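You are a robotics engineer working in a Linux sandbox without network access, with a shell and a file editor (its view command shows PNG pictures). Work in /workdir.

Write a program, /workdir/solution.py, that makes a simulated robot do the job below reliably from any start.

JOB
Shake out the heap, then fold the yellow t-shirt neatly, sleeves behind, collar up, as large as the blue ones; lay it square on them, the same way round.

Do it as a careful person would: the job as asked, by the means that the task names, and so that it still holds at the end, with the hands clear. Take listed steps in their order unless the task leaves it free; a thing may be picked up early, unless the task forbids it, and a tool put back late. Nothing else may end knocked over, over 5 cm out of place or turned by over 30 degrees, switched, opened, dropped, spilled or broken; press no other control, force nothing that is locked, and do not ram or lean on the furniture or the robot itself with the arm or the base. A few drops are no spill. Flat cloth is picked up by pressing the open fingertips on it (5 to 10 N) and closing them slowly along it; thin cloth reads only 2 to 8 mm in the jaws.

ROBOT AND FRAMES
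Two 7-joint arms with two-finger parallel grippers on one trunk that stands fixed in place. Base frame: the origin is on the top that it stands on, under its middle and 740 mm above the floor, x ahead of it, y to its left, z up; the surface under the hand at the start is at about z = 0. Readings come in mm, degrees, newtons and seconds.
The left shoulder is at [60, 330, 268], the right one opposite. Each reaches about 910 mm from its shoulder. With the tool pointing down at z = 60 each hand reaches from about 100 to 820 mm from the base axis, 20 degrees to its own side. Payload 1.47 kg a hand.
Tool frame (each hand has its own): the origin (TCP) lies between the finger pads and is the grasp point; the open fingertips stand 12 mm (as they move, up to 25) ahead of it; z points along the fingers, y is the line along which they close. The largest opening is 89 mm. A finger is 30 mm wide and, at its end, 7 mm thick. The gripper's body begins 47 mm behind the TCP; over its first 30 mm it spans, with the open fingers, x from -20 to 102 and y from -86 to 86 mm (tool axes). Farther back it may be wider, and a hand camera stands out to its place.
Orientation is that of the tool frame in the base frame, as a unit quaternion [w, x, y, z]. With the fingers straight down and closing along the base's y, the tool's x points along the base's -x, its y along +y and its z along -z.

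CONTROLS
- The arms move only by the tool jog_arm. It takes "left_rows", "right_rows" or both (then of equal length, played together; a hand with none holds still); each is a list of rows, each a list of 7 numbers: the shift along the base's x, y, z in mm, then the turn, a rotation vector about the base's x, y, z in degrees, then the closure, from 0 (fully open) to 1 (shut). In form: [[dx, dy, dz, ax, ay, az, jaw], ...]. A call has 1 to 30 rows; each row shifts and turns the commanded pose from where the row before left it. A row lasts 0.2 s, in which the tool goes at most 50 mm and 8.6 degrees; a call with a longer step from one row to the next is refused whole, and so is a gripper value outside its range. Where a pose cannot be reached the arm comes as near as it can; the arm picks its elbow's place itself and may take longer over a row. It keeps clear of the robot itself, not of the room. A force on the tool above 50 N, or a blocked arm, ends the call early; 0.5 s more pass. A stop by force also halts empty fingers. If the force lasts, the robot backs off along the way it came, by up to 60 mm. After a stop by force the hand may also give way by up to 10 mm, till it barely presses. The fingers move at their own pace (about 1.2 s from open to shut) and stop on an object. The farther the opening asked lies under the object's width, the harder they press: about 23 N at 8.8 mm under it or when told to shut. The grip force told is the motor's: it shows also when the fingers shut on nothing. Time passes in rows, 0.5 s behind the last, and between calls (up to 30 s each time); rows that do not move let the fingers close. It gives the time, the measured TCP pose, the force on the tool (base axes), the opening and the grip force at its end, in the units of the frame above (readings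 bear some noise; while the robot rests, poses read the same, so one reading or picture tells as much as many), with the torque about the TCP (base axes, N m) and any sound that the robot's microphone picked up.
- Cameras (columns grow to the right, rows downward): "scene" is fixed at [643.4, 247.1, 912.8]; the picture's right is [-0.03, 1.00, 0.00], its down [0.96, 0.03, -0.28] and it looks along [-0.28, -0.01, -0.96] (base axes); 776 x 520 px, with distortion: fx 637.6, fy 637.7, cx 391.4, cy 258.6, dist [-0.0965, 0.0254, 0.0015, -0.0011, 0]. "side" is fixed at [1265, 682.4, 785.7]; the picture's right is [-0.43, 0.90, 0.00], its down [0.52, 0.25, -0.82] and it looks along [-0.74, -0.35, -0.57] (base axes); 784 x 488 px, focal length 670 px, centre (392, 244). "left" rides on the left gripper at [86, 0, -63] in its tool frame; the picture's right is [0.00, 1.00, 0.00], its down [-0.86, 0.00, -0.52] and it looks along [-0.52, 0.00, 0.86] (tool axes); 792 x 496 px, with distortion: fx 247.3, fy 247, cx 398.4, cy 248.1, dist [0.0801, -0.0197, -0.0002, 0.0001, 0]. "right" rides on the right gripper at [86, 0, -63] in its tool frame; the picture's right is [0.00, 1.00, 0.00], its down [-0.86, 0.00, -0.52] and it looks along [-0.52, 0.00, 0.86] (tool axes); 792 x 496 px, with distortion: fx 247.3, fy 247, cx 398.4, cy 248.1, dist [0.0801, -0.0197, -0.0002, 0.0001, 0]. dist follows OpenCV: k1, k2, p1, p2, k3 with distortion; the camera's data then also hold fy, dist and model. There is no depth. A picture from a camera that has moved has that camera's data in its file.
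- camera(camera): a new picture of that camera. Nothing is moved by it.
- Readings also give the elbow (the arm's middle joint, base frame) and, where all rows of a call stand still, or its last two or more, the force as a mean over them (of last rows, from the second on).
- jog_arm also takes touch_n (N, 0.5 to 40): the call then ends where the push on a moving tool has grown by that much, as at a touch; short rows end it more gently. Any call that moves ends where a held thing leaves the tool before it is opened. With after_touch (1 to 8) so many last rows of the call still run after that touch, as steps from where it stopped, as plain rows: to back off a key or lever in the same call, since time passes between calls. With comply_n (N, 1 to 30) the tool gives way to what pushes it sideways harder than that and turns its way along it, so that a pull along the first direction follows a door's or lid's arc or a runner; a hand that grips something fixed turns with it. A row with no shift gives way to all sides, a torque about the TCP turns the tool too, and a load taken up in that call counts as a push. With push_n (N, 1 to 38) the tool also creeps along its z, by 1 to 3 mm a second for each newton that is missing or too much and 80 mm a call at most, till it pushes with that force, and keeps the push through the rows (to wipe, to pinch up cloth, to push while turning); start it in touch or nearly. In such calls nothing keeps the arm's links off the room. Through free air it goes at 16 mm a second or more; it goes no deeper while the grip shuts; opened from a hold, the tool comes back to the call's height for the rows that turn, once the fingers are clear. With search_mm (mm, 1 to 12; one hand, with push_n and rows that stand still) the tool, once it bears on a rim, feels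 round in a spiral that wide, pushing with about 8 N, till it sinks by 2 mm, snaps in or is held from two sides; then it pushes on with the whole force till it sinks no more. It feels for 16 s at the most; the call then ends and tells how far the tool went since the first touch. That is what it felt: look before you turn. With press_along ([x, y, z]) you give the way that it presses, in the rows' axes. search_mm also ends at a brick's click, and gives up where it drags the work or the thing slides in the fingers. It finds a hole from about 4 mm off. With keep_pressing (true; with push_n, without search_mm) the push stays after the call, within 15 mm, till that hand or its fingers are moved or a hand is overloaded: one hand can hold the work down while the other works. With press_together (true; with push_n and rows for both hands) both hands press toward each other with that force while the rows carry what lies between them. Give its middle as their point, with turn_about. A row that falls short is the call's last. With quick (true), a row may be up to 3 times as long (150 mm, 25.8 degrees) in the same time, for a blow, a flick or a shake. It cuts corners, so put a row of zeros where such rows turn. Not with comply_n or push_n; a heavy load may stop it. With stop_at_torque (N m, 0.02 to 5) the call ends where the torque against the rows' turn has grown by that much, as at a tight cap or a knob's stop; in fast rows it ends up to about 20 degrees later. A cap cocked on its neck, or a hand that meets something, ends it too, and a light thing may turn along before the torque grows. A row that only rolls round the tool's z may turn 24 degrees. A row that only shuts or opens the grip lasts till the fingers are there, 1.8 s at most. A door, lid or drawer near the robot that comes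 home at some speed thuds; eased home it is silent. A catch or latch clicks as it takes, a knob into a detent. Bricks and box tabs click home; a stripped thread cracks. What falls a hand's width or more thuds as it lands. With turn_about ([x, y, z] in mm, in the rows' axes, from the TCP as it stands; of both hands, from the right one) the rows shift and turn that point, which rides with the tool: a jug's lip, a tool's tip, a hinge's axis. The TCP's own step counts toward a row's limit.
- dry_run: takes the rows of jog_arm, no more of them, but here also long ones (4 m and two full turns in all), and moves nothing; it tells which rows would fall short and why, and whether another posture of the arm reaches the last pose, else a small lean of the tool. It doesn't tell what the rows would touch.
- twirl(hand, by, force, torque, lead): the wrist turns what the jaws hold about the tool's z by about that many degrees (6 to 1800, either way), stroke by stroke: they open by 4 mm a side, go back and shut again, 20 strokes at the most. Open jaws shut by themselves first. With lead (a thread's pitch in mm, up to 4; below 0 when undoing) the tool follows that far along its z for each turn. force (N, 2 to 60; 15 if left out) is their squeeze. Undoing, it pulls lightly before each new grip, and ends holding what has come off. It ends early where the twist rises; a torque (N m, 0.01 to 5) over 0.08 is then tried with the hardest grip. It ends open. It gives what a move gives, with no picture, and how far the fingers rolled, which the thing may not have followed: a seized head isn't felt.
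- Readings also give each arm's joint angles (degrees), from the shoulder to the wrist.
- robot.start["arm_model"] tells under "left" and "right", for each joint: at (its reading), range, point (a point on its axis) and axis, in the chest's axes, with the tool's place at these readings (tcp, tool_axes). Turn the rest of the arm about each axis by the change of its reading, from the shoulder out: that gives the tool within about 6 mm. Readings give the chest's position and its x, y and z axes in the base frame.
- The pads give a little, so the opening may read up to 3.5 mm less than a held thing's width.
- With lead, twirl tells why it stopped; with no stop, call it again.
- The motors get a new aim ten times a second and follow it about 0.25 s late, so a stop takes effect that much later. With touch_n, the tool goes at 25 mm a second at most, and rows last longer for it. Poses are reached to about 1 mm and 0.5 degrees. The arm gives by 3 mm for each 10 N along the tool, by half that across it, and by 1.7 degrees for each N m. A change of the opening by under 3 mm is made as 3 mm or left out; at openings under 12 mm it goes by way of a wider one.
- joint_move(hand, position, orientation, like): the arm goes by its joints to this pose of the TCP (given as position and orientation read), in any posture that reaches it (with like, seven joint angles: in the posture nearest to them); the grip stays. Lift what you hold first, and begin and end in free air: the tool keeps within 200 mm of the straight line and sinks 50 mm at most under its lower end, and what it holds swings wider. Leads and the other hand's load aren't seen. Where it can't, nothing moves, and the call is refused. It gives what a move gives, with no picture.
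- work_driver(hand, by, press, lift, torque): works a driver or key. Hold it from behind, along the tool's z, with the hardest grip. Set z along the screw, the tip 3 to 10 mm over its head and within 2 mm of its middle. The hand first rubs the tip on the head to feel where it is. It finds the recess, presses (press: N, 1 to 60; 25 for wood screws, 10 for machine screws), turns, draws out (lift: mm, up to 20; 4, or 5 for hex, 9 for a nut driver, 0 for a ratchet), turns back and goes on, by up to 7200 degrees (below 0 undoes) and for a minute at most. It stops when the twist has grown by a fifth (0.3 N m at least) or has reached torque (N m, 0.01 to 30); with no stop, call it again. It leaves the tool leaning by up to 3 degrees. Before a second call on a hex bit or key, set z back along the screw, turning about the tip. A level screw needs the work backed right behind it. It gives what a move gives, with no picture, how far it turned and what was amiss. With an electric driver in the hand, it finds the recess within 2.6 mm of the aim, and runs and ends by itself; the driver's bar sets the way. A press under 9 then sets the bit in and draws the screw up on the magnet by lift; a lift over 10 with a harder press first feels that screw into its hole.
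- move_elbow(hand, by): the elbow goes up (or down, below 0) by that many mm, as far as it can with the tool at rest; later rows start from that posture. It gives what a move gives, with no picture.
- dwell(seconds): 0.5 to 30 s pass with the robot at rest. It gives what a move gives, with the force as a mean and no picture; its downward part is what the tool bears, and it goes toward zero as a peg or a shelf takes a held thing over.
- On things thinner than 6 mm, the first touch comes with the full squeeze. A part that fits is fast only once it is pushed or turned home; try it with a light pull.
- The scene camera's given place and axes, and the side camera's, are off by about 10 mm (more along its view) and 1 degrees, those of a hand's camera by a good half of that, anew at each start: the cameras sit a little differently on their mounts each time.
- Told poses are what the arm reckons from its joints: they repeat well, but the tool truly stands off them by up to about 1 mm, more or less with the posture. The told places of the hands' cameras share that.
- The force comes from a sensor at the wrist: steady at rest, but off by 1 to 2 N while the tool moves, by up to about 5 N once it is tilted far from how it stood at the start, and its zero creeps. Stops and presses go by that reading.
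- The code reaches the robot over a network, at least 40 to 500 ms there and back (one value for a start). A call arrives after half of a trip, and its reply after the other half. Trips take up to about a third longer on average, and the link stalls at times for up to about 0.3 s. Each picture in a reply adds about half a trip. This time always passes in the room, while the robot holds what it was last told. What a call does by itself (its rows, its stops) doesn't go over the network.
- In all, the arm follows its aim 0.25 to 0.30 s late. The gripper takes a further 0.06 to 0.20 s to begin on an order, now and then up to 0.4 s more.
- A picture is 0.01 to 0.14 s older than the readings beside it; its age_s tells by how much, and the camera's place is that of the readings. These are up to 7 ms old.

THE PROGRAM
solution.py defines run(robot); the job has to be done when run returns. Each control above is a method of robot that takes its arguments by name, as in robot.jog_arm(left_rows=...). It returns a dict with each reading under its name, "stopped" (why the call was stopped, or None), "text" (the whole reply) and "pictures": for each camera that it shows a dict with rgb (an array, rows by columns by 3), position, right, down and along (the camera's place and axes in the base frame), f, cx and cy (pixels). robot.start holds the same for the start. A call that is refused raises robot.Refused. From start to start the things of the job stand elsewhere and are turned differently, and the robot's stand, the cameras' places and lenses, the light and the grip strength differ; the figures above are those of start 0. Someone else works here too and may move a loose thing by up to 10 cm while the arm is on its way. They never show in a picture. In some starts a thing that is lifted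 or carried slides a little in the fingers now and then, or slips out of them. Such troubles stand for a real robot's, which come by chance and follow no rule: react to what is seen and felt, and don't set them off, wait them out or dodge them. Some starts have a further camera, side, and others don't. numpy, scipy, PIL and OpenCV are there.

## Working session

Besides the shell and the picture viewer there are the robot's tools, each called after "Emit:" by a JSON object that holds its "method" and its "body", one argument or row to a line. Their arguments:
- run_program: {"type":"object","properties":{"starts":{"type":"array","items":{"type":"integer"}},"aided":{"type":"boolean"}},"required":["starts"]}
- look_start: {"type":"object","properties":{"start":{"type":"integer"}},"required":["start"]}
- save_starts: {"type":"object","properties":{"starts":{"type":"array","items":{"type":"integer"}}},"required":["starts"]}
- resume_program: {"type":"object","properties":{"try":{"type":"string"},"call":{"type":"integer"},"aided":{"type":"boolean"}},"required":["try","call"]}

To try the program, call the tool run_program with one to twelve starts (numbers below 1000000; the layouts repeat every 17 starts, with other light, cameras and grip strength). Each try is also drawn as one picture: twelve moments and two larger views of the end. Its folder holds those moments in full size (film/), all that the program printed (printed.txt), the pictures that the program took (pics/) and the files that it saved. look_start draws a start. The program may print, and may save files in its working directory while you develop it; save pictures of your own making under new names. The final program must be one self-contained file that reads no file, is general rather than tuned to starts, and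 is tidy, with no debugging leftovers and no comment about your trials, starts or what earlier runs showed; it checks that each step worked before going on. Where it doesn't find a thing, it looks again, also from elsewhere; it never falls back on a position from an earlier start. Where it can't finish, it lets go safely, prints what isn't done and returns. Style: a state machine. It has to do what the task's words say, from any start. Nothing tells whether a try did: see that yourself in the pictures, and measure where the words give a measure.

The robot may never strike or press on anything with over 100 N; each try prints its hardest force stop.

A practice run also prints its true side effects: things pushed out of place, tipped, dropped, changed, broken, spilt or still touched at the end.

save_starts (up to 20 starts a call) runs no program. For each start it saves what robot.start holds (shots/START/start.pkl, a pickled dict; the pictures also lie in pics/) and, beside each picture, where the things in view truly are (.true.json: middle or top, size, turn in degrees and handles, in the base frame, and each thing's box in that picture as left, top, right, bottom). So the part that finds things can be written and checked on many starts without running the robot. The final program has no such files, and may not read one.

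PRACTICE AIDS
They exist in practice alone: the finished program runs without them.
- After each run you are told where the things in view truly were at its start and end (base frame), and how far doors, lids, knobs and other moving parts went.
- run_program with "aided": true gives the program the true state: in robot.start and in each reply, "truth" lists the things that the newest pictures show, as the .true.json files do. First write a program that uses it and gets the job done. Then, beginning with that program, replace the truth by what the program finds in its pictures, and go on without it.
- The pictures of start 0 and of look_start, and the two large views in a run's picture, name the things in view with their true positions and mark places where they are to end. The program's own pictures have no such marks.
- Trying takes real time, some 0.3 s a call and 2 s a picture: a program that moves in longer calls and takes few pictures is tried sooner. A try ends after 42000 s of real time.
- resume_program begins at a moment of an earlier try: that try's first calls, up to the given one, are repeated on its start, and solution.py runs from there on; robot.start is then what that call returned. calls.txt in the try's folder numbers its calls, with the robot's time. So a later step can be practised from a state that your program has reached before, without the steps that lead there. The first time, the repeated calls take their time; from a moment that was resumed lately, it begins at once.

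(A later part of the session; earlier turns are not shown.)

```bash
cd /workdir; cat src/h_holds.py; sed -n 1,215p src/f_plans.py
```

```text
# ---------------------------------------------------------------- choosing how to take up the crumpled shirt

ANYWHERE = 0.1          # the worth of a hold at any part that is no corner
HEAP_DEPTH = 17.0       # how far inside the edge of crumpled cloth the middle of the jaws is set


def landmarks(outline):
    """For each point of the rim, how likely a hem corner, a sleeve tip and a shoulder lies just inside it.
    A small network that was taught on simulated crumpled shirts passes what each point sees along the rim."""
    weights = iter(np.sinh(np.frombuffer(base64.b85decode("".join(WEIGHTS.split())), np.int8) / 24) / 20)

    def take(rows, columns=40):
        return np.fromiter(weights, float, rows * columns).reshape(rows, columns)

    def layer(values, columns=40):
        return values @ take(values.shape[1], columns) + take(1, columns)

    state = np.maximum(layer(outline.features()), 0)
    for stride in (1, 3, 9, 20, 2, 6):
        taps = [np.roll(state, -stride * step, 0) for step in range(-2, 3)] + [state.mean(0)]
        state = state + np.maximum(layer(sum(tap * gain for tap, gain in zip(taps, take(6)))), 0)
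    return dict(zip("HSA", 1 / (1 + np.exp(-layer(state, 3).T))))


class Choice:
    """Grips to take the shirt up by, the hold that they are hoped to give, and how sure that is.
    The span between the hands is that of the hold, unless the cloth between the grips lies straight.
    With the face of the shirt known, the first grip is at its side 1."""

    def __init__(self, hold, grips, sureness, worth, straight=False, face=0):
        self.hold, self.grips, self.sureness, self.worth, self.straight, self.face = hold, grips, sureness, worth, straight, face
        self.span = norm(grips[0].held - grips[1].held) if straight else hold.span

    def keeping_side(self, grips):
        """At which side the left hand must end for the back to come up; 0 if that is not known."""
        return self.face if grips.get("left") is self.grips[0] else -self.face


class Shaker:
    """Plans the handlings that bring the shirt from a heap to lying flat with its back up."""

    def __init__(self, handler):
        self.handler, self.room = handler, handler.room
        self.used = []          # the holds so far, and the area that the shirt covered before each
        self.missed = []        # where the jaws have found no cloth since then
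        self.hem = None         # the frame and the face of the shirt, if it was last laid down by its hem for sure

    def freshness(self, hold, spread):
        """A hold counts for less each time that it has lately failed to spread the shirt."""
        areas = [area for _, area in self.used[1:]] + [spread.area]
        alike = (HOLDS["HH"], SWAP) if hold is SWAP else (hold,)
        vain = sum(last in alike and after < 1.1 * before for (last, before), after in list(zip(self.used, areas))[-4:])
        return 1 if spread.flat else (0.75 if spread.open or self.hem else 0.55) ** vain

    def usable(self, middles):
        usable = self.handler.footing(middles) > 22
        for place in self.missed:
            usable &= norm((middles - place)[..., :2]) > 20
        return usable & (np.minimum(*(reach.cost(middles) for reach in self.handler.reach.values())) < 25)

    def choices(self, outline, spread):
        hem = (spread.frame, spread.face) if spread.open else self.hem
        found = self.hem_choices(outline, *hem) if hem else []
        hem_found, middles, peaks = bool(found), outline.rim + HEAP_DEPTH * outline.inward, []
        usable = self.usable(middles) & (outline.inside(middles + HEAP_DEPTH * outline.inward) > 3)
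        for part, chances in landmarks(outline).items():
            chances = (chances + norm(outline.rim - outline.centre) / 1e4) * usable * self.handler.rng.uniform(0.9, 1, len(chances))
            for _ in range(3):
                best = chances.argmax()
                if chances[best]:
                    edge = outline.rim[best] + (self.room.ground(middles[best]) + 6) * UP
                    peaks.append((part, min(chances[best], 0.99), Grip(edge, -outline.inward[best], HEAP_DEPTH, 30)))
                chances = chances * (norm(middles - middles[best]) > 70)
        found += [Choice(ONE_HAND, [grip], chance, ANYWHERE + (ONE_HAND.worth - ANYWHERE) * chance) for _, chance, grip in peaks]
        for (part, a, first), (partner, b, second) in itertools.combinations(peaks, 2):
            hold = HOLDS["".join(sorted(part + partner))]
            if 170 < norm(first.middle - second.middle) < hold.span + 60 and not (hem_found and hold is HOLDS["HH"]):
                found.append(Choice(hold, [first, second], a * b, hold.worth * a * b + 1.8 * ANYWHERE * (a + b - 2 * a * b)))
        return found

    def hem_choices(self, outline, frame, face):
        """The choices of the hem corners, if they show where the frame has them."""
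        ways = {side: heading(frame.angle + 180 + DIAGONAL * side) for side in (1, -1)}
        tips = [outline.tip(frame.at((side * HEM[0], 0)), way) for side, way in ways.items()]
        grips = [Grip(tip + (self.room.ground(tip) + 3) * UP, way, 12) for tip, way in zip(tips, ways.values())]
        corners = frame.local(np.array(tips))
        if np.abs(np.abs(corners) - HEM).max() > 75 or not self.usable(np.array([grip.middle for grip in grips])).all():
            return []
        straight = norm(tips[0] - tips[1]) > 2 * HEM[0] - 18
        return [Choice(hold, grips, 1, 1.2 * hold.worth, straight, face) for hold in (HOLDS["HH"], SWAP)[:1 + abs(face)]]

    def note(self, choice, laying, grips, area):
        """Keep in mind how the shirt, which covered so much, has been taken up and is laid down."""
        self.used.append((choice.hold, area))
        self.hem = (laying.spot, choice.keeping_side(grips) * laying.side) if choice.sureness == 1 else None

    def plan(self, outline, spread, spots):
        """The choice, laying and course that promise to get the shirt flat soonest."""
        handler, plans = self.handler, []
        ways = [(0.4 * cost - 3 * HANDLING * choice.worth * self.freshness(choice.hold, spread), choice, grips)
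                for choice in self.choices(outline, spread) for cost, grips in handler.hands_for(choice.grips)]
        ways.sort(key=by_cost)
        for first in range(0, min(len(ways), 24), 6):
            for cost, choice, grips in ways[first:first + 6]:
                liking = spots.liking(choice.hold, choice.sureness, choice.keeping_side(grips))
                plans += [(cost + 0.4 * lay + rank, choice, grips, laying)
                          for rank, (lay, laying) in enumerate(spots.layings(grips, choice.hold, liking))]
            plans.sort(key=by_cost)
            best = None
            for cost, choice, grips, laying in plans[:12]:
                if best and cost > best[0]:
                    break
                course = handler.plan(grips, functools.partial(laying.keys, handler.bases, grips, choice.span))
                if course and (not best or cost + max(course.strain - 3, 0) < best[0]):
                    best = cost + max(course.strain - 3, 0), choice, laying, course
            if best:
                return best[1:]
            del plans[:12]
        raise NoWay("the arms cannot take the shirt up")


# ---------------------------------------------------------------- planning the folds

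FLAP_ROLL = 4.0         # a fold comes out this much beyond the line that the cloth is mirrored about
CREASE_ROLL = 15.0      # the length of cloth that the last fold takes up
STROKE = 28.0           # how far the fingers stroke on after letting go
# The arc of a fold: the shares of the way, of the height and of the hand's turn, and how far the fingers lean back.
FOLD_ARC = ((0.1, 0.48, 0.05, 0), (0.25, 0.9, 0.22, 5), (0.5, 1, 0.6, 14), (0.75, 0.87, 0.9, 20), (0.9, 0.43, 1, 24))


def leaning_key(place, yaw, back, base, loose, roam=(0, 0, 0, 0)):
    """A key with the fingers leaning along back. Far from the arm's foot the reach decides the lean instead."""
    forced = easy_lean(place - base)
    return Key(place, yaw, np.add(loose, (forced, forced, 0)), back * max(1 - forced / 30, 0), roam)


def closing_keys(place, yaw, ahead, base, swing=15, stroke=STROKE):
    """Set the cloth down with the fingers leaning back, stroke on ahead and leave."""
    down = leaning_key(place, yaw, -24 * ahead, base, (26, 26, swing))
    beyond = place + stroke * ahead
    return [down, Key(beyond + 2 * UP, yaw, lean=down.lean), leaning_key(beyond + HOVER * UP, yaw, -12 * ahead, base, (35, 35, swing + 10))]


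def fold_keys(grip, yaw, base, target, highest, pull):
    """Carry an edge over to the target, turning it as its mirror image turns and pulling it along the crease.
    The arc is as low as lets the cloth peel off the table without dragging."""
    way = target - grip.held
    height, crease = min(0.8 * max(norm(way[:2]) / 2, 28), highest), bearing(way) + 90
    twist, ahead = wrap(2 * (crease - bearing(grip.outward) - 90)), heading(2 * crease - bearing(grip.outward))
    arc = [leaning_key(grip.held + share * way + rise * height * UP + min(5 * share, 1) * pull, yaw + turned * twist,
                       -lean * ahead, base, (12 + lean + 0.12 * rise * height, 28, 15 + abs(twist) / 6))
           for share, rise, turned, lean in FOLD_ARC]
    return arc + closing_keys(target + pull / 2, yaw + twist, ahead, base, 15 + abs(twist) / 9)


def side_profile(outline, frame, side):
    """Places up the shirt, and how far out its edge lies at each."""
    ups = np.arange(14, 432, 8.0)
    return ups, np.array([outline.extent(frame.at((0, up)), side * frame.side) for up in ups])


def hem_line(outline, frame, outs):
    """How far up the frame the hem lies, at these distances from the middle."""
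    return 100 - np.median([outline.extent(frame.at((out, 100)), -frame.up) for out in outs])


class Folder:
    """Plans the folds from the shirt's outline."""

    def __init__(self, handler, size):
        self.handler, self.size = handler, size

    def plan(self, targets):
        """The course that takes one grip or two to their targets, or None."""
        for _, grips in self.handler.hands_for(list(targets)):
            course = self.handler.plan(grips, lambda hand, yaw: fold_keys(
                grips[hand], yaw, self.handler.bases[hand], *targets[grips[hand]]))
            if course:
                return course
        return None

    def side(self, outline, frame, side, line, second):
        """Courses that fold a side in along a line: by its hem and its sleeve, at once if both hands can reach,
        or else by where it still sticks out most."""
        ups, outs = side_profile(outline, frame, side)
        hem = hem_line(outline, frame, side * (line - np.array([15, 30]))) + 16
        sleeve, worst = (outs - 500 * (np.abs(ups - SLEEVE_TIP[1] - 5) > 55)).argmax(), (outs - ups / 20).argmax()
        edges = [(outline.extent(frame.at((0, hem)), side * frame.side), hem, 9, 11),
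                 (outs[sleeve] - 3, ups[sleeve], 11, 11 + 12 * second)]
        edges = ([edge for edge in edges if edge[0] > line + 28]
                 or [(outs[worst], ups[worst] + 6, np.clip((outs[worst] - line) / 2.2, 8, 11), 13)])
        targets = {}
        for out, up, depth, height in edges:
            grip = Grip(frame.at((side * out, up)) + 3 * UP, side * frame.side, depth)
            held = side * frame.local(grip.held)[0]
            targets[grip] = frame.at((side * min(2 * (line - FLAP_ROLL) - held, held - 10), up)) + height * UP, 100, 0 * UP
        both = self.plan(targets)
        courses = [both] if both or len(targets) == 1 else [self.plan({grip: targets[grip]}) for grip in targets]
        if not all(courses):
            raise NoWay("the arms cannot fold the side in where the shirt lies")
        return courses

    def half(self, outline, frame):
        """The course that brings the shoulders over onto the hem, and where the folded shirt will lie."""
        (ups, right), (_, left) = (side_profile(outline, frame, side) for side in (1, -1))
        slope, offset = np.polyfit(ups[2:-3], (right - left)[2:-3] / 2, 1)
        frame = Frame(frame.at((offset, 0)), frame.angle - np.degrees(slope))
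        hem = hem_line(outline, frame, (-80, -40, 0, 40, 80))
        top = 200 + np.mean([outline.extent(frame.at((side * NECK_SIDE[0], 200)), frame.up) for side in (1, -1)])
        crease = min(top - self.size[1], (hem + top) / 2) - CREASE_ROLL / 2
        targets = {}
        for side in (1, -1):
            outward = heading(frame.angle - 45 * side)
            grip = Grip(outline.tip(frame.at((side * self.size[0] / 2, top - 25)), outward) + 6 * UP, outward, 13)
            out, up = frame.local(grip.held)
            targets[grip] = frame.at((out, 2 * crease - up)) + 22 * UP, 68, 10 * side * frame.side
        course = self.plan(targets)
        if course is None:
            raise NoWay("the arms cannot fold the shirt in half where it lies")
        return course, Box(frame.at((0, crease - self.size[1] / 2 + 10)), frame.angle + 180, self.size)

    def cost(self, frames):
        """Roughly how hard the three folds are for shirts that lie flat in these frames."""
        def paths(held, targets):
            return [frames.at([a, np.add(a, b) / 2, b]) + [[0, 0, 5], [0, 0, 60], [0, 0, 15]] for a, b in zip(held, targets)]

        def both(a, b):
            return np.minimum(self.handler.pair_cost(a, b), self.handler.pair_cost(b, a))

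        cost = both(*paths([(85, 425), (-85, 425)], [(85, 20), (-85, 20)]))
        for side in (1, -1):
            pair = paths([(side * 150, 16), (side * 235, 345)], [(side * 30, 16), (side * -55, 345)])
            singly = sum(np.minimum(*(reach.path_cost(path) for reach in self.handler.reach.values())) for path in pair)
            cost = cost + np.minimum(both(*pair), singly + HANDLING)
        return cost


# ---------------------------------------------------------------- planning the way of the folded shirt to the pile

PACKET_HEIGHT = 20.0
DRAW_UP_TO = 300.0
DRAG = 35.0             # the folded shirt is drawn this far along the pile after it is set down, to straighten it
SHOULDER_DEPTH = 22.0   # the hem may show from under the shoulders, so the jaws must reach well in to hold both
GYRATION = 86.0         # how far from its middle the friction under the folded shirt acts
SPREAD = 4.0            # each of two hands pulls this far outward to keep the edge between them taut


def line_angle(left, right):
    """How far the line from the right hand to the left one is turned from that of the shoulders."""
    return wrap(bearing(left - right) - 90)


Gate = collections.namedtuple("Gate", "hand middle way")


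def gateway(feet, start, goal):
    """The gate between the pole and an arm's foot that a way leads through, and its direction there; or None."""
    for hand, foot in feet.items():
        across = unit(np.cross(UP, foot))
        before, after = across @ start, across @ goal
        if before * after < 0 and -10 < (start + (goal - start) * before / (before - after)) @ unit(foot) < norm(foot) + 150:
            return Gate(hand, foot / 2, across * np.sign(after))
    return None


def trailed(packet, held, target):
    """Where a folded shirt comes to lie that is drawn straight to a target by one point: it follows like a trailer."""
    lever, way = at_height(held - packet.origin, 0), at_height(target - held, 0)
    askew = np.radians(wrap(bearing(way) - bearing(lever)))
    turn = askew - 2 * np.arctan(np.tan(askew / 2) * np.exp(-norm(way) * norm(lever) / (GYRATION ** 2 + lever @ lever)))
    return Box(target - spin(turn * UP) @ lever, packet.angle + np.degrees(turn), packet.size)


Move = collections.namedtuple("Move", "course goal lifted")


class Carrier:
    """The hands draw the folded shirt onto the pile by an edge. Where they cannot, they lift it by its shoulders
    and lay it down, crease first, on the pile or short of it, from where it can be drawn on."""
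    LANDINGS = ((0, 0), (0, 0), (40, 0), (80, 0), (120, 25), (120, -25), (250, 0))      # how short, how much turned

    def __init__(self, handler, size):
        self.handler, self.room, self.size = handler, handler.room, size

    def misfit(self, packet):
        """How far the worst edge of the folded shirt lies from the pile's."""
        corners = self.room.pile.local(packet.corners())
        return max(np.abs(corners.max(0) - self.size / 2).max(), np.abs(corners.min(0) + self.size / 2).max())

    def cost(self, packets):
        """Roughly how hard it is to lift folded shirts that lie so, with the hands the right way round for the pile."""
        pile, costs = self.room.pile, []
        for side in (1, -1):
            left, right = (packets.at([(out, 100), (out, -50), (out, -95)]) + np.outer([10, 190, 280], UP)
                           for out in (85 * side, -85 * side))
            crossed = np.maximum(abs(line_angle(side * pile.side, 0 * UP)) - 80, 0) / 15
            costs.append(self.handler.pair_cost(left, right) + crossed ** 2)
        return np.minimum(*costs) + norm(packets.origin - pile.origin) / 400

    def grip(self, edge, outward, depth):
        """A grip of the folded shirt's edge; None where the fingers would meet a flank of the pile."""
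        outside = self.room.pile.outside(edge - np.outer([-10, depth, 2 * depth + 10], outward))
        on_pile = outside[-1] < -10
        return Grip(edge + (10 + on_pile * self.room.pile.height) * UP, outward, depth, 25) if on_pile or outside.min() > 25 else None

    def edge_grips(self, outline, packet):
        """Grips along the upper edge."""
        edges = [packet.at((out, outline.extent(packet.at((out, 0)), packet.up)))
                 for out in np.linspace(-1, 1, 9) * min(packet.size[0] / 2 - 32, 75)]
        return list(filter(None, (self.grip(edge, packet.up, 15) for edge in edges)))

    def shoulder_holds(self, outline, packet):
        """Ways for the hands to take the two corners at the collar."""
        ways = {side: heading(packet.angle - 45 * side) for side in (1, -1)}
        corners = [self.grip(outline.tip(packet.at(packet.size / 2 * (side, 1)), way), way, SHOULDER_DEPTH) for side, way in ways.items()]
        holds = self.handler.hands_for(corners) if all(corners) else []
        return [grips for cost, grips in holds if cost < holds[0][0] + 12 and self.handler.plan(grips, lambda hand, yaw: [])]

    def plan(self, outline, packet):
        """The next move toward the pile."""
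        pile, misfit, draw = self.room.pile, self.misfit(packet), self.draw(outline, packet)
        if draw and self.misfit(draw.goal) < 0.3 * misfit + 12 and misfit < DRAW_UP_TO:
            return draw
        for (short, turn), grips in itertools.product(self.LANDINGS, self.shoulder_holds(outline, packet)):
            goal = Box(pile.origin + short * heading(pile.angle + turn / 2), pile.angle + turn, packet.size)
            if self.misfit(goal) < max(misfit - 20, 20) and self.has_room(goal):
                course = self.handler.plan(grips, functools.partial(self.lift_keys, grips, packet, goal))
                if course and (not short or self.draw(drawn(goal.corners()), goal)):
                    return Move(course, goal, True)
        if draw:
            return draw
        raise NoWay("the arms cannot bring the folded shirt to the pile from there")

    def has_room(self, packets):
```

```bash
cd /workdir; sed -n 215,500p src/f_plans.py
```

```text
    def has_room(self, packets):
        edges = np.r_[CORNERS, (CORNERS + np.roll(CORNERS, 1, 0)) / 2] * packets.size / 2
        return self.handler.free(packets.at(edges), 30, 500).min() > -12

    def lift_keys(self, grips, packet, goal, hand, yaw):
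        """Lift till the shirt hangs, set its crease down just beyond the goal's far edge and draw it down into place.
        It passes a gate edge on; the arm that has to reach round the pole follows, and keeps its wrist near the gate."""
        grip, base, ground = grips[hand], self.handler.bases[hand], self.room.ground
        local, line = packet.local(grip.held), line_angle(grips["left"].held, grips["right"].held)
        hang, turn = packet.size[1] / 2 + local[1], wrap(line + goal.angle - packet.angle) - line
        low, far, near = ground(packet.origin), ground(goal.at((0, -80))), ground(goal.at(local))
        top, gate = hang + max(low, far) + 25, gateway(self.handler.bases, packet.origin, goal.at((0, 60)))

        def key(frame, turned, back, z, roam=(0, 0, 0, 0)):
            place = frame.at(local + [SPREAD * np.sign(local[0]), -back]) + z * UP
            beyond = at_height(place - gate.middle, 0) if gate and gate.hand != hand and frame is goal else 0 * UP
            return Key(place, yaw + turned, np.array([15, 28, 25]) + np.array([0.2, 0.14, 0.1]) * z + easy_lean(place - base) * np.array([1, 1, 0]),
                       unit(beyond) * min(0.15 * norm(beyond), 45), roam)

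        keys = [key(packet, 0, 0.2 * hang, 0.35 * hang + low), key(packet, 0, 0.7 * hang, 0.9 * hang + low, (20, 20, 0, 6)),
                key(packet, 0, 0.9 * hang, top, (50, 50, 0, 15))]
        for step in (-130, 0) if gate else ():
            turned = line_angle(gate.way if gate.hand == "left" else -gate.way, 0 * UP) - line
            keys.append(key(Frame(gate.middle + step * gate.way, packet.angle + turned), turned, local[1], top + 30, (90, 90, 40, 35)))
        keys += [key(goal, turn, hang + DRAG, top, (12, 12, 8, 4)), key(goal, turn, hang + DRAG, 0.88 * hang + far),
                 key(goal, turn, 0.55 * hang + DRAG, 0.45 * hang + max(far, near)), key(goal, turn, 10 + DRAG, near + 34)]
        ahead = heading(bearing(grip.outward) + turn)
        return keys + closing_keys(key(goal, turn, -4, near + 18).position, yaw + turn, ahead, base, 35, 0.8 * grip.opening)

    def draw(self, outline, packet):
        """The move that best draws the shirt toward the pile; or None."""
        rated = []
        for cost, grips, start, goal in self.draws(outline, packet):
            end = goal.facing(goal.angle + packet.angle - start.angle)
            if self.misfit(end) < self.misfit(packet) - 5 and self.has_room(start.toward(goal, np.linspace(0.1, 1, 10))):
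                rated.append((cost + (self.misfit(end) / 8) ** 2, grips, start, goal, end))
        for _, grips, start, goal, end in sorted(rated, key=by_cost)[:6]:
            for _, taken in self.handler.hands_for(grips):
                course = self.handler.plan(taken, functools.partial(self.draw_keys, taken, start, goal))
                if course and course.strain < 6:
                    return Move(course, end, False)
        return None

    def draws(self, outline, packet):
        """Ways to draw the shirt by two points of an edge or, a short way, by one:
        their cost, the grips, and the shirt with that edge up before and after."""
        pile = self.room.pile
        for quarter in (0, 90, 180, 270):
            start, goal = (box.facing(box.angle + quarter) for box in (packet, Box(pile.origin, pile.angle, self.size)))
            grips = self.edge_grips(outline, start)
            goal = Box(goal.at((0, np.clip((goal.size - start.size)[1] / 2, 0, 10))), goal.angle, start.size)
            if len(grips) > 1 and self.can_steer(start, goal, grips[0], grips[-1]):
                yield 0, [grips[0], grips[-1]], start, goal
            for grip in grips:
                target = goal.at(start.local(grip.held))
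                for _ in range(3):
                    target = target + 0.8 * (goal.origin - trailed(start, grip.held, target).origin)
                way = at_height(target - grip.held, 0)
                if norm(way) < 280 and min(unit(way) @ start.up, unit(way) @ unit(grip.held - start.origin)) > 0.6:
                    cost = 3 + norm(way) / 20 + (start.local(grip.held)[0] / 40) ** 2 + 3 * (quarter == 0)
                    yield cost, [grip], start, trailed(start, grip.held, target)

    @staticmethod
    def can_steer(start, goal, *grips):
        """Whether both grips pull, and neither would have to push, on the arc from start to goal."""
        stage = start.toward(goal, np.float64(0.01))
        (aside, ahead), ends = start.local(stage.origin), start.local(np.array([grip.held for grip in grips]))
        moment = GYRATION ** 2 * np.radians(stage.angle - start.angle) + ends[0, 1] * aside
        return np.ptp(ends[:, 0]) > 105 and ends[0, 0] * ahead < moment < ends[1, 0] * ahead and abs(aside) < 0.7 * ahead

    def draw_keys(self, grips, start, goal, hand, yaw):
        """Raise the edge to just over the pile and draw it along: by two hands on an arc, by one straight."""
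        grip, base = grips[hand], self.handler.bases[hand]
        local, shares = start.local(grip.held), np.linspace(0, 1, 3 + int(norm(goal.origin - start.origin) / 80))
        stages = start.toward(goal, shares)
        places = (stages.at([local + [SPREAD * np.sign(local[0]), 0]])[:, 0] if len(grips) == 2
                  else start.at(local) + np.outer(shares, goal.at(local) - start.at(local))) + (self.room.pile.height + 18) * UP
        keys = [leaning_key(place, yaw + angle - start.angle, -20 * heading(angle), base, (25, 28, 25))
                for place, angle in zip(places[:-1], stages.angle)]
        return keys + closing_keys(places[-1], yaw + stages.angle[-1] - start.angle, goal.up, base, 25)


# ---------------------------------------------------------------- planning where and how the shirt is laid out

SLACK, DIAGONAL = 20.0, 40.0    # the hands are so much wider apart than the cloth lies; they hold its corners at this slant


class Hold:
    """A way to hold the shirt up: how near it brings it to lying flat, how far apart the hands are at most,
    how far and how wide the cloth hangs, where on the laid cloth it is likely to be taken next,
    and how far it is drawn along in laying it down."""

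    def __init__(self, worth, span, hang, width, next_grips, trail=None):
        self.worth, self.span, self.hang, self.width, self.next_grips = worth, span, hang, width, next_grips
        self.trail = trail or hang + 70


# By the parts in the hands: hem corners (H), sleeve tips (S), shoulders (A).
HOLDS = {"HH": Hold(1.0, 315, 450, 340, [(150, 15), (-150, 15)]),
         "AA": Hold(0.62, 300, 410, 400, [(150, 400), (-150, 400)]),
         "SS": Hold(0.55, 460, 380, 400, [(120, 370), (-120, 370)]),
         "AS": Hold(0.55, 380, 400, 400, [(140, 390), (-140, 390)]),
         "HS": Hold(0.5, 460, 380, 440, [(170, 60), (100, 340)]),
         "AH": Hold(0.42, 450, 380, 440, [(170, 60), (100, 340)])}
ONE_HAND = Hold(0.25, 0, 520, 220, [(0, 40), (0, 480)])
# Only the hem is laid out, wherever there is room, for the hands to swap its corners.
SWAP = Hold(0.93, 315, 450, 340, HOLDS["HH"].next_grips, trail=210)


class Laying:
    """A way to lay out the hanging cloth by drawing it along: the spot, the side of it (1, -1) at which
    the left hand ends, and the share of the cloth's length that it is lifted by. May stand for many spots."""
    SHARES = np.array([1, 0.7, 0.35, 0.08, 0])

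    def __init__(self, room, hold, spot, side, lift):
        self.room, self.hold, self.spot, self.side, self.lift = room, hold, spot, side, lift

    def end(self, hand):
        return self.side if hand == "left" else -self.side

    def footprint(self):
        """Points on which the cloth should come to lie."""
        hold = self.hold
        return self.spot.at(ring(0 * UP, 0.6)[:, :2] * (hold.width + 100 * (hold.span > 0), hold.trail) + (0, hold.trail / 2 - 30))

    def path(self, hand, span):
        """A hand's places from the top down."""
        outs = self.end(hand) * (span + SLACK * (self.SHARES > 0)) / 2 * (span > 0)
        places = self.spot.at(np.c_[outs, 15 + np.minimum(self.SHARES * (self.hold.hang + 70), self.hold.trail)])
        heights = np.maximum(self.SHARES * self.lift * self.hold.hang, self.room.ground(places)) + 8 + 4 * (self.SHARES > 0)
        return places + heights[..., None] * UP

    def keys(self, bases, grips, span, hand, yaw):
        """Rise in three keys, move apart, come down the path, stroke on and leave.
        The jaws turn square to the hanging cloth, and then to the slant at which a corner is laid down."""
        grip, base, path = grips[hand], bases[hand], self.path(hand, span)
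        middle, top = np.mean([grip.held for grip in grips.values()], 0), self.path(hand, 0)[0]
        if len(grips) == 2:
            line = line_angle(grips["left"].held, grips["right"].held)
            turn, slant = line_angle(self.side * self.spot.side, 0 * UP) - line, DIAGONAL * self.end(hand)
            square = turn + wrap(2 * (line - yaw - 90)) / 2
        else:
            turn, slant = wrap(bearing(path[-1] - base) - bearing(grip.held - base)), 0
            square = turn + wrap(2 * (self.spot.angle - yaw - 90 - turn)) / 2
        out = unit(grip.held - middle) * np.clip(norm(grip.held - middle) - 4, 0, span / 2)
        gate, swing = gateway(bases, middle, top), 0 if self.hold in (HOLDS["HH"], SWAP) else 35
        centres = middle + np.outer([0.1, 0.55, 1], top - middle)
        if gate:
            centres[:2] = middle, gate.middle
        keys = [Key(at_height(centre + spin(np.radians(share * turn) * UP) @ out, height * top[2]), yaw + share * square,
                    (85 * height, 40 * height + 35, 45 + swing), roam=roam)
                for centre, share, height, roam in zip(centres, (0.1, 0.55, 1), (0.3, 0.8, 1),
                                                       ((30, 30, 30, 10), (110, 110, 60, 35), (25, 25, 10, 15)))]
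        keys.append(Key(path[0], yaw + square))
        keys += [Key(place, yaw + square + (1 - share) * slant, (roll, pitch + easy_lean(path[-1] - base) / 2, 20 + 35 * share + swing))
                 for place, share, roll, pitch in zip(path[1:], self.SHARES[1:], (75, 55, 35), (60, 55, 40))]
        return keys + closing_keys(path[-1], yaw + square + slant, heading(self.spot.angle + 180 + slant), base, 15 + swing)


TRUNK = pattern({1: 115, -1: 115})      # the part of the shirt that stays where it is when the sides are folded in


class Spots:
    """Places all over the table for laying the shirt out. The grips end near a spot's origin, the cloth trails up."""

    def __init__(self, handler, folder, carrier):
        self.handler, self.folder, self.carrier, room, size = handler, folder, carrier, handler.room, carrier.size
        u, v, angle = np.meshgrid(np.arange(room.end - TABLE_LENGTH, room.end, 30.0),
                                  np.arange(room.wall - TABLE_DEPTH, room.wall, 30.0), np.arange(0, 360, 12.0))
        frames = Frame(u.reshape(-1, 1) * room.axes[0] + v.reshape(-1, 1) * room.axes[1], angle.ravel())
        usable = handler.free(frames.at([(0, 20), (0, 150), (0, 260)]), 0, 500).min(1) > 30
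        self.frames = frames = frames[usable]
        outline = pattern()[::3]
        beyond = np.maximum(np.abs(outline[:, 0]) - 135, 0)
        gaps = handler.free(frames.at(outline), 0.7 * beyond, beyond)
        cramped = (np.maximum(25 - gaps, 0) / 14) ** 2 + (np.maximum(25 - handler.free(frames.at(outline)), 0) / 50) ** 2
        roomy = (cramped.max(1) < 40) & (handler.free(frames.at(TRUNK[::3])).min(1) > 0)
        frames = frames[roomy]
        folded = Box(frames.at((0, size[1] / 2 - 10)), frames.angle + 180, size)
        costs = np.full(u.size, 80.0)
        costs[np.flatnonzero(usable)[roomy]] = np.minimum(cramped.max(1)[roomy] + folder.cost(frames) + carrier.cost(folded), 80)
        nearby = ndi.uniform_filter(costs.reshape(u.shape), 3, mode=["nearest", "nearest", "wrap"])
        self.folding = (0.6 * costs + 0.4 * nearby.ravel())[usable]   # how hard the rest of the job is from each spot
        self.holding = {hold: self.holding_after(hold) for hold in (*HOLDS.values(), ONE_HAND)}
        self.home, self.again = self.frames[self.folding.argmin()], {}
        self.weigh(0)
        proven = np.zeros(len(self.folding))
        for _ in range(12):
            spot = self.home
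            if proven[self.nearness(spot).argmax()] > 0.5:
                break
            with contextlib.suppress(NoWay):
                self.rehearse(spot)
                proven += self.nearness(spot)

    def holding_after(self, hold):
        """How hard it is to take the cloth next, after this hold: with the left hand at the first grip, and at the second."""
        places = self.frames.at(hold.next_grips) + 8 * UP
        shaky = (np.maximum(45 - self.handler.footing(places), 0) ** 2).sum(1) / (40 if hold is HOLDS["HH"] else 200)
        return np.minimum([self.handler.pair_cost(places[:, [k]], places[:, [1 - k]]) + shaky for k in (0, 1)], 60)

    def nearness(self, frame, reach=60.0):
        apart = norm(self.frames.origin - frame.origin) ** 2 + (4 * wrap(self.frames.angle - frame.angle)) ** 2
        return np.exp(-apart / reach ** 2)

    def rehearse(self, frame):
        """Plan the folds and the way to the pile in full for a shirt that lies flat in this frame.
        The spots round it count as easier or harder from then on."""
        folds, courses, line = {}, [], self.carrier.size[0] / 2
        try:
            if self.handler.free(frame.at(TRUNK)).min() < -12:
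                raise NoWay("the shirt does not lie on the bare table")
            for side in (1, -1):
                courses += self.folder.side(drawn(frame.at(pattern(folds))), frame, side, line, bool(folds))
                folds[side] = line
            course, packet = self.folder.half(drawn(frame.at(pattern(folds))), frame)
            courses.append(course)
            while self.carrier.misfit(packet) > 10:
                if len(courses) > 8:
                    raise NoWay("the way to the pile is too long from there")
                move = self.carrier.plan(drawn(packet.corners()), packet)
                courses, packet = courses + [move.course], move.goal
        except NoWay:
            self.weigh(25 * self.nearness(frame, 80))
            raise
        self.weigh((sum(max(course.strain - 3, 0) + 4 for course in courses) - 26) * self.nearness(frame))

    def weigh(self, extra):
        """Add to the cost of folding at each spot. Then reckon the best spot anew, and the cost of going on from each
        by another laying. The side at which the left hand must end for the back to come up stays the same
        from one laying to the next, unless the hem is laid so that the hands can swap corners."""
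        hem, hands = HOLDS["HH"], dict.fromkeys(HANDS)
        self.folding = self.folding + extra
        last = {side: self.layings(hands, hem, {side: self.folding})[0] for side in (1, -1)}
        least, best = min(last.values(), key=by_cost)
        self.folding, self.home, left = self.folding - least, best.spot, {side: last[side][0] - least for side in last}

        def again():
            return {face: HANDLING + np.minimum(self.holding[hem][0] + left[face], self.holding[hem][1] + left[-face]) for face in (1, -1)}

        worse = -best.side
        swapping = {side: again()[side * worse] for side in (1, -1)}
        left[worse] = min(left[worse], *(self.layings(hands, hold, swapping)[0][0] for hold in (hem, SWAP)))
        self.again = again()

    def liking(self, hold, sureness, keeping_side):
        """How much is left to do after a laying from this hold, at each spot, by the side at which the left hand ends."""
        holding = self.holding[HOLDS["HH"] if hold is SWAP else hold]
        if hold not in (HOLDS["HH"], SWAP):
            astray = norm(self.frames.at((0, 240)) - self.home.at((0, 240)))
            return dict.fromkeys((1, -1), 0.7 * holding.min(0) + 0.1 * holding.max(0) + astray / 50)
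        flat = 0 if hold is SWAP else 0.7 if sureness == 1 else 0.25
        after = {1: flat * np.minimum(self.folding, self.again[1]) + (1 - flat) * self.again[1], -1: self.again[-1]}
        return {side: sureness * ((after[side * keeping_side] if keeping_side else (after[1] + after[-1]) / 2) - HANDLING)
                + (1 - sureness) * holding.min(0) for side in (1, -1)}

    def layings(self, grips, hold, liking):
        """A few different layings, the best first, with their costs.
        Liking gives more cost for each spot, by the side of it at which the left hand ends."""
        handler, frames, hands = self.handler, self.frames, list(grips)
        footprint = np.stack(np.meshgrid(np.linspace(-0.5, 0.5, 4) * hold.width, np.linspace(0, max(hold.trail - 50, 330), 5)), -1)
        gaps = handler.free(frames.at(footprint.reshape(-1, 2)), 18, 500 if hold is SWAP else 25)
        cramped = (np.maximum(30 - gaps, 0) ** 2).mean(1) / 60
        starts = frames.at([(-hold.span / 2, hold.trail + 15), (hold.span / 2, hold.trail + 15)])
        cramped += (np.maximum(60 - handler.room.from_walls(starts), 0) ** 2).sum(1) / 300
        direct = all(grip and not gateway(handler.bases, grip.held, self.home.at((0, 240))) for grip in grips.values())
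        options = []
        for side in list(liking)[:len(hands)]:
            base = cramped + liking[side]
            near = np.argsort(base)[:2500]
            for lift, low in ((1, 0), (0.87, 3.5), (0.74, 14)):
                paths = {hand: Laying(handler.room, hold, frames[near], side, lift).path(hand, hold.span)[:, [0, 1, 2, 4]] for hand in hands}
                for hand, path in paths.items() if direct else ():
                    rise = grips[hand].held + np.array([[0.1, 0.1, 0.3], [0.55, 0.55, 0.8]]) * (path[:, :1] - grips[hand].held)
                    paths[hand] = np.concatenate([rise, path], 1)
                hard = handler.pair_cost(paths["left"], paths["right"]) if len(hands) == 2 else handler.reach[hands[0]].path_cost(paths[hands[0]])
                cost = base[near] + low + hard + 60 * (hard > 36)
                options += [(cost[i], Laying(handler.room, hold, frames[near[i]], side, lift)) for i in np.argsort(cost)[:80]]
        chosen, tried = [], []
        for cost, laying in sorted(options, key=by_cost):
            path = laying.path(hands[0], hold.span)
            if len(chosen) < 5 and all(norm(path - earlier).max() > 70 for earlier in tried):
                tried.append(path)
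                chosen.append((cost, laying))
        return chosen
```

```bash
cd /workdir; export OPENBLAS_NUM_THREADS=1; ls runs/021_start3/*.jpg; python dev/sheet.py 2 800 'runs/022_start3/c0[12].jpg' 'runs/021_start3/c0[12].jpg'; cat dev/hooks.py dev/b1.py
```

```text
runs/021_start3/c01.jpg
runs/021_start3/c02.jpg
"""the program with logging and chart pictures"""
import sys; sys.path.insert(0,'/workdir/dev')
import lib,traceback
from lib import *
from aid import Logged,chart_picture
QUIET=False; import os; lib.MOST_HANDLINGS=int(os.environ.get("MOST",40))
R1=lambda v:np.round(np.asarray(v,float)).astype(int).tolist()
def timed(cls,name,show):
    f=getattr(cls,name)
    def g(s,*a,**k):
        t=time.process_time()
        try: r=f(s,*a,**k)
        except Trouble as e: print('  %s FAILED %s %.0fs'%(name.upper(),e,time.process_time()-t),flush=True); raise
        text=show(s,r,*a,**k)
        if text: print('  %s %s %.0fs'%(name.upper(),text,time.process_time()-t),flush=True)
        return r
    setattr(cls,name,g)
def brief(c): return 'strain %.1f cost %.0f '%(c.strain,c.cost)+' '.join('%s%s>%s lean %d'%(h[0],R1(c.poses(1)[h][0]),R1(c.poses(c.count-3)[h][0]),np.degrees(np.arccos(-c.poses(1)[h][1][2,2]))) for h in c.hands)
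timed(Spots,'rehearse',lambda s,r,f:'%s %d folding %.1f'%(R1(f.origin[:2]),f.angle%360,s.folding[s.nearness(f).argmax()]))
timed(Eyes,'aim',lambda s,r,h,*a:'%s %s'%(h,r[:2]))
timed(Handler,'pinch',lambda s,r,c:' '.join('%s w%.1f z%.0f'%(h[0],s.body.width(h),s.body.pose(h)[0][2]) for h in c.hands))
timed(Handler,'stretch',lambda s,r,c,k:'span %.0f'%norm(s.body.pose('left')[0]-s.body.pose('right')[0]))
go_on=Course.go_on
def spy_go_on(c,key,postures):
    at=int(np.argmin(np.abs(c.stages-key))); dq={h[0]:R1(np.degrees(postures[h]-c.postures[h][at])) for h in c.hands}; before=c.strain; r=go_on(c,key,postures)
    if c.strain>5 or max(np.abs(d).max() for d in dq.values())>14:
        print('  GO_ON key %d strain %.1f (planned %.1f) dq'%(key,c.strain,before),dq,{h[0]:R1(np.degrees(postures[h])) for h in c.hands},flush=True)
        if c.strain>10: pickle.dump(c,open('course%d.pkl'%(time.time()%1e5),'wb'))
    return r
Course.go_on=spy_go_on
class Watch(Job):
    def __init__(s,robot):
        super().__init__(robot); s.k=0; s.robot=robot; s.t0=time.time(); print('room',bearing(s.room.axes[0]).round(),round(s.room.end),round(s.room.wall))
    def report(s,trouble):
        print('  TROUBLE',repr(trouble),flush=True)
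        if isinstance(trouble,(ValueError,IndexError)): traceback.print_exc(file=sys.stdout)
    def save(s,tag,lines=(),marks=(),half=330,height=4,centre=None):
        c=Chart(s.outline.centre if centre is None else centre,half,s.views,s.room,height,step=half/220); im=chart_picture(c,s.outline,marks); n=len(im)-1
        px=lambda p:(n-c.index(p)[...,::-1]).round().astype('i4')
        for l in lines:
            if len(l)==4: cv2.polylines(im,[px(l)],True,(255,255,0),1)
            else:
                for p in px(l): cv2.circle(im,tuple(map(int,p)),1,(255,255,0),-1)
        s.k+=1; cv2.putText(im,f'{s.k} {tag}',(4,16),0,.55,(255,255,255),2); cv2.imwrite(f'c{s.k:02d}.jpg',im)
        pickle.dump((tag,s.outline.grid.origin,s.outline.grid.step,np.packbits(s.outline.mask),s.outline.mask.shape,getattr(s.robot,'yellow',None),getattr(s.robot,'n',0)),open('seen.pkl','ab'))
    def cross(s):
        t=getattr(s.robot,'yellow',None)
        if not t or 'own_corners' not in t: return 0
        H1,H2,S1,S2=np.array(t['own_corners']); return np.cross(H1-H2,np.array(t['neck'])-H2)[2]/1000
    def truth(s):
        t=getattr(s.robot,'yellow',None)
        return 'TRUE open %s top %s cross %.0f'%(t.get('lies_open'),t.get('top_z'),s.cross()) if t else ''
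    def find_pile(s):
        r=super().find_pile(); p=s.room.pile; print('  PILE',p.origin,round(p.angle,1),p.size,getattr(s.robot,'blue','')); return r
    def plan_ahead(s):
        p=s.spread
        if s.folds is None: print('  SEE %d area %.0f open %d flat %d face %d'%(s.k+1,s.outline.area,p.open,p.flat,p.face),np.array(getattr(p,'flaws',[])),p.frame and (R1(p.frame.origin[:2]),round(p.frame.angle%360)),s.truth(),'clock %.0f'%(time.time()-s.t0),flush=True)
        super().plan_ahead()
    def shake_out(s):
        plan=s.shaker.plan
        def spy(*a):
            t=time.process_time(); r=choice,laying,c=plan(*a); name=([k for k,v in HOLDS.items() if v is choice.hold]+['swap' if choice.hold is SWAP else 'one'])[0]
            print('  HOLD',name,'sure %.2f'%choice.sureness,'straight'*bool(choice.straight),'spot',R1(laying.spot.origin[:2]),round(laying.spot.angle),'side',laying.side,'keep',choice.keeping_side(c.grips),'lift',laying.lift,brief(c),'%.0fs'%(time.process_time()-t),flush=True)
            s.save(name+' face%d'%s.spread.face,[s.spread.frame.at(pattern())] if s.spread.frame else [],[(h[0],g.middle) for h,g in c.grips.items()]); return r
        s.shaker.plan=spy
        try: return super().shake_out()
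        finally: s.shaker.plan=plan
    def take(s,course,height,keys,*a):
        if height!=4: print('  TAKE',course.count,'keys',brief(course),flush=True)
        super().take(course,height,keys,*a)
    def next_fold(s):
        before=dict(s.folds); r=super().next_fold(); print('  FOLDS',{k:round(v) for k,v in (s.folds or before).items()},r.name,R1(s.frame.origin[:2]),'%.1f'%(s.frame.angle%360),s.truth())
        for side in before: print('    profile',side,*side_profile(s.outline,s.frame,side)[1][::3].astype(int))
        s.save(r.name,[s.frame.at(pattern(before))],height=6); return r
    def check_packet(s):
        r=super().check_packet(); p=s.room.pile; b=s.packet
        print('  PACKET at',p.local(b.origin),'turn %.1f'%wrap(b.angle-p.angle),'size',b.size,'want',s.size,'misfit %.0f'%s.carrier.misfit(b),{k:round(float(v),2) for k,v in packet_flaws(s.outline,s.views,b,s.size,s.room.ground(b.origin)+PACKET_HEIGHT).items()},'own',b.origin[:2],round(b.angle%360,1),'pile',p.origin[:2],round(p.angle,1),'clock %.0f'%(time.time()-s.t0),flush=True)
        t=getattr(s.robot,'yellow',None)
        if t: print('    TRUE',{k:t.get(k) for k in('centre','size','yaw','top_z','neck','corners')},getattr(s.robot,'blue',''))
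        s.save(r.name,[b.corners(),p.corners()],half=220,height=PACKET_HEIGHT); return r
def run(robot):
    try: Watch(robot if QUIET else Logged(robot)).run()
    except Exception: traceback.print_exc(file=sys.stdout)
"""real batch: true face, lenient, with extra pictures"""
import sys; sys.path.insert(0,'/workdir/dev')
import lib,hooks,traceback
from lib import *
from aid import Logged
CAP=7600
class B1(hooks.Watch):
    def __init__(s,robot):
        super().__init__(robot); s.cam='side' if 'side' in robot.start['pictures'] and not hooks.QUIET else 'scene'; s.lenient=0
        h=s.handler; let_go=h.let_go; stretch=h.stretch; face=s.eyes.face; carry=h.carry
        def lg(*a): s.body.look(s.cam); let_go(*a)
        def st(*a): stretch(*a); s.body.look(s.cam)
        def fc(frame):
            views=h.survey(ring(frame.at((0,LENGTH-40)),90)); c,shift=find_collar(views[:2],frame,(0,LENGTH),5); x=s.cross()
            print('  FACE contrast %.3f'%c,shift,'cross %.0f'%x,'call',getattr(s.robot,'n',0),'frame',frame.origin[:2],round(frame.angle,1))
            pickle.dump((getattr(s.robot,'n',0),frame.origin,frame.angle,x,[(v.position,v.axes,v.blinds) for v in views]),open('face.pkl','ab'))
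            return int(np.sign(x)) if abs(x)>40 else -1 if c>COLLAR_CONTRAST else 1
        h.let_go=lg; h.stretch=st; s.eyes.face=fc
    def take(s,course,height,*a):
        if time.time()-s.t0>CAP+(0 if height==4 else 2400): raise Unfinished('time cap')
        super().take(course,height,*a)
        if height!=4: s.body.look(course.hands[0])
    def start_over(s,reason):
        why=str(reason)
        if 'not neat' in why and s.moves<4:
            print('  LENIENT',why); return State.DONE if s.carrier.misfit(s.packet)<ON_PILE else State.CARRY
        if ('not folded evenly' in why or 'too far' in why or 'does not stay' in why) and len(s.folds)==2:
            print('  LENIENT',why); return State.FOLD_HALF
        if 'pile' in why and time.time()-s.t0>4000: raise Unfinished(why)
        return super().start_over(reason)
def run(robot):
    try: B1(robot if hooks.QUIET else Logged(robot)).run()
    except Exception: traceback.print_exc(file=sys.stdout)
```

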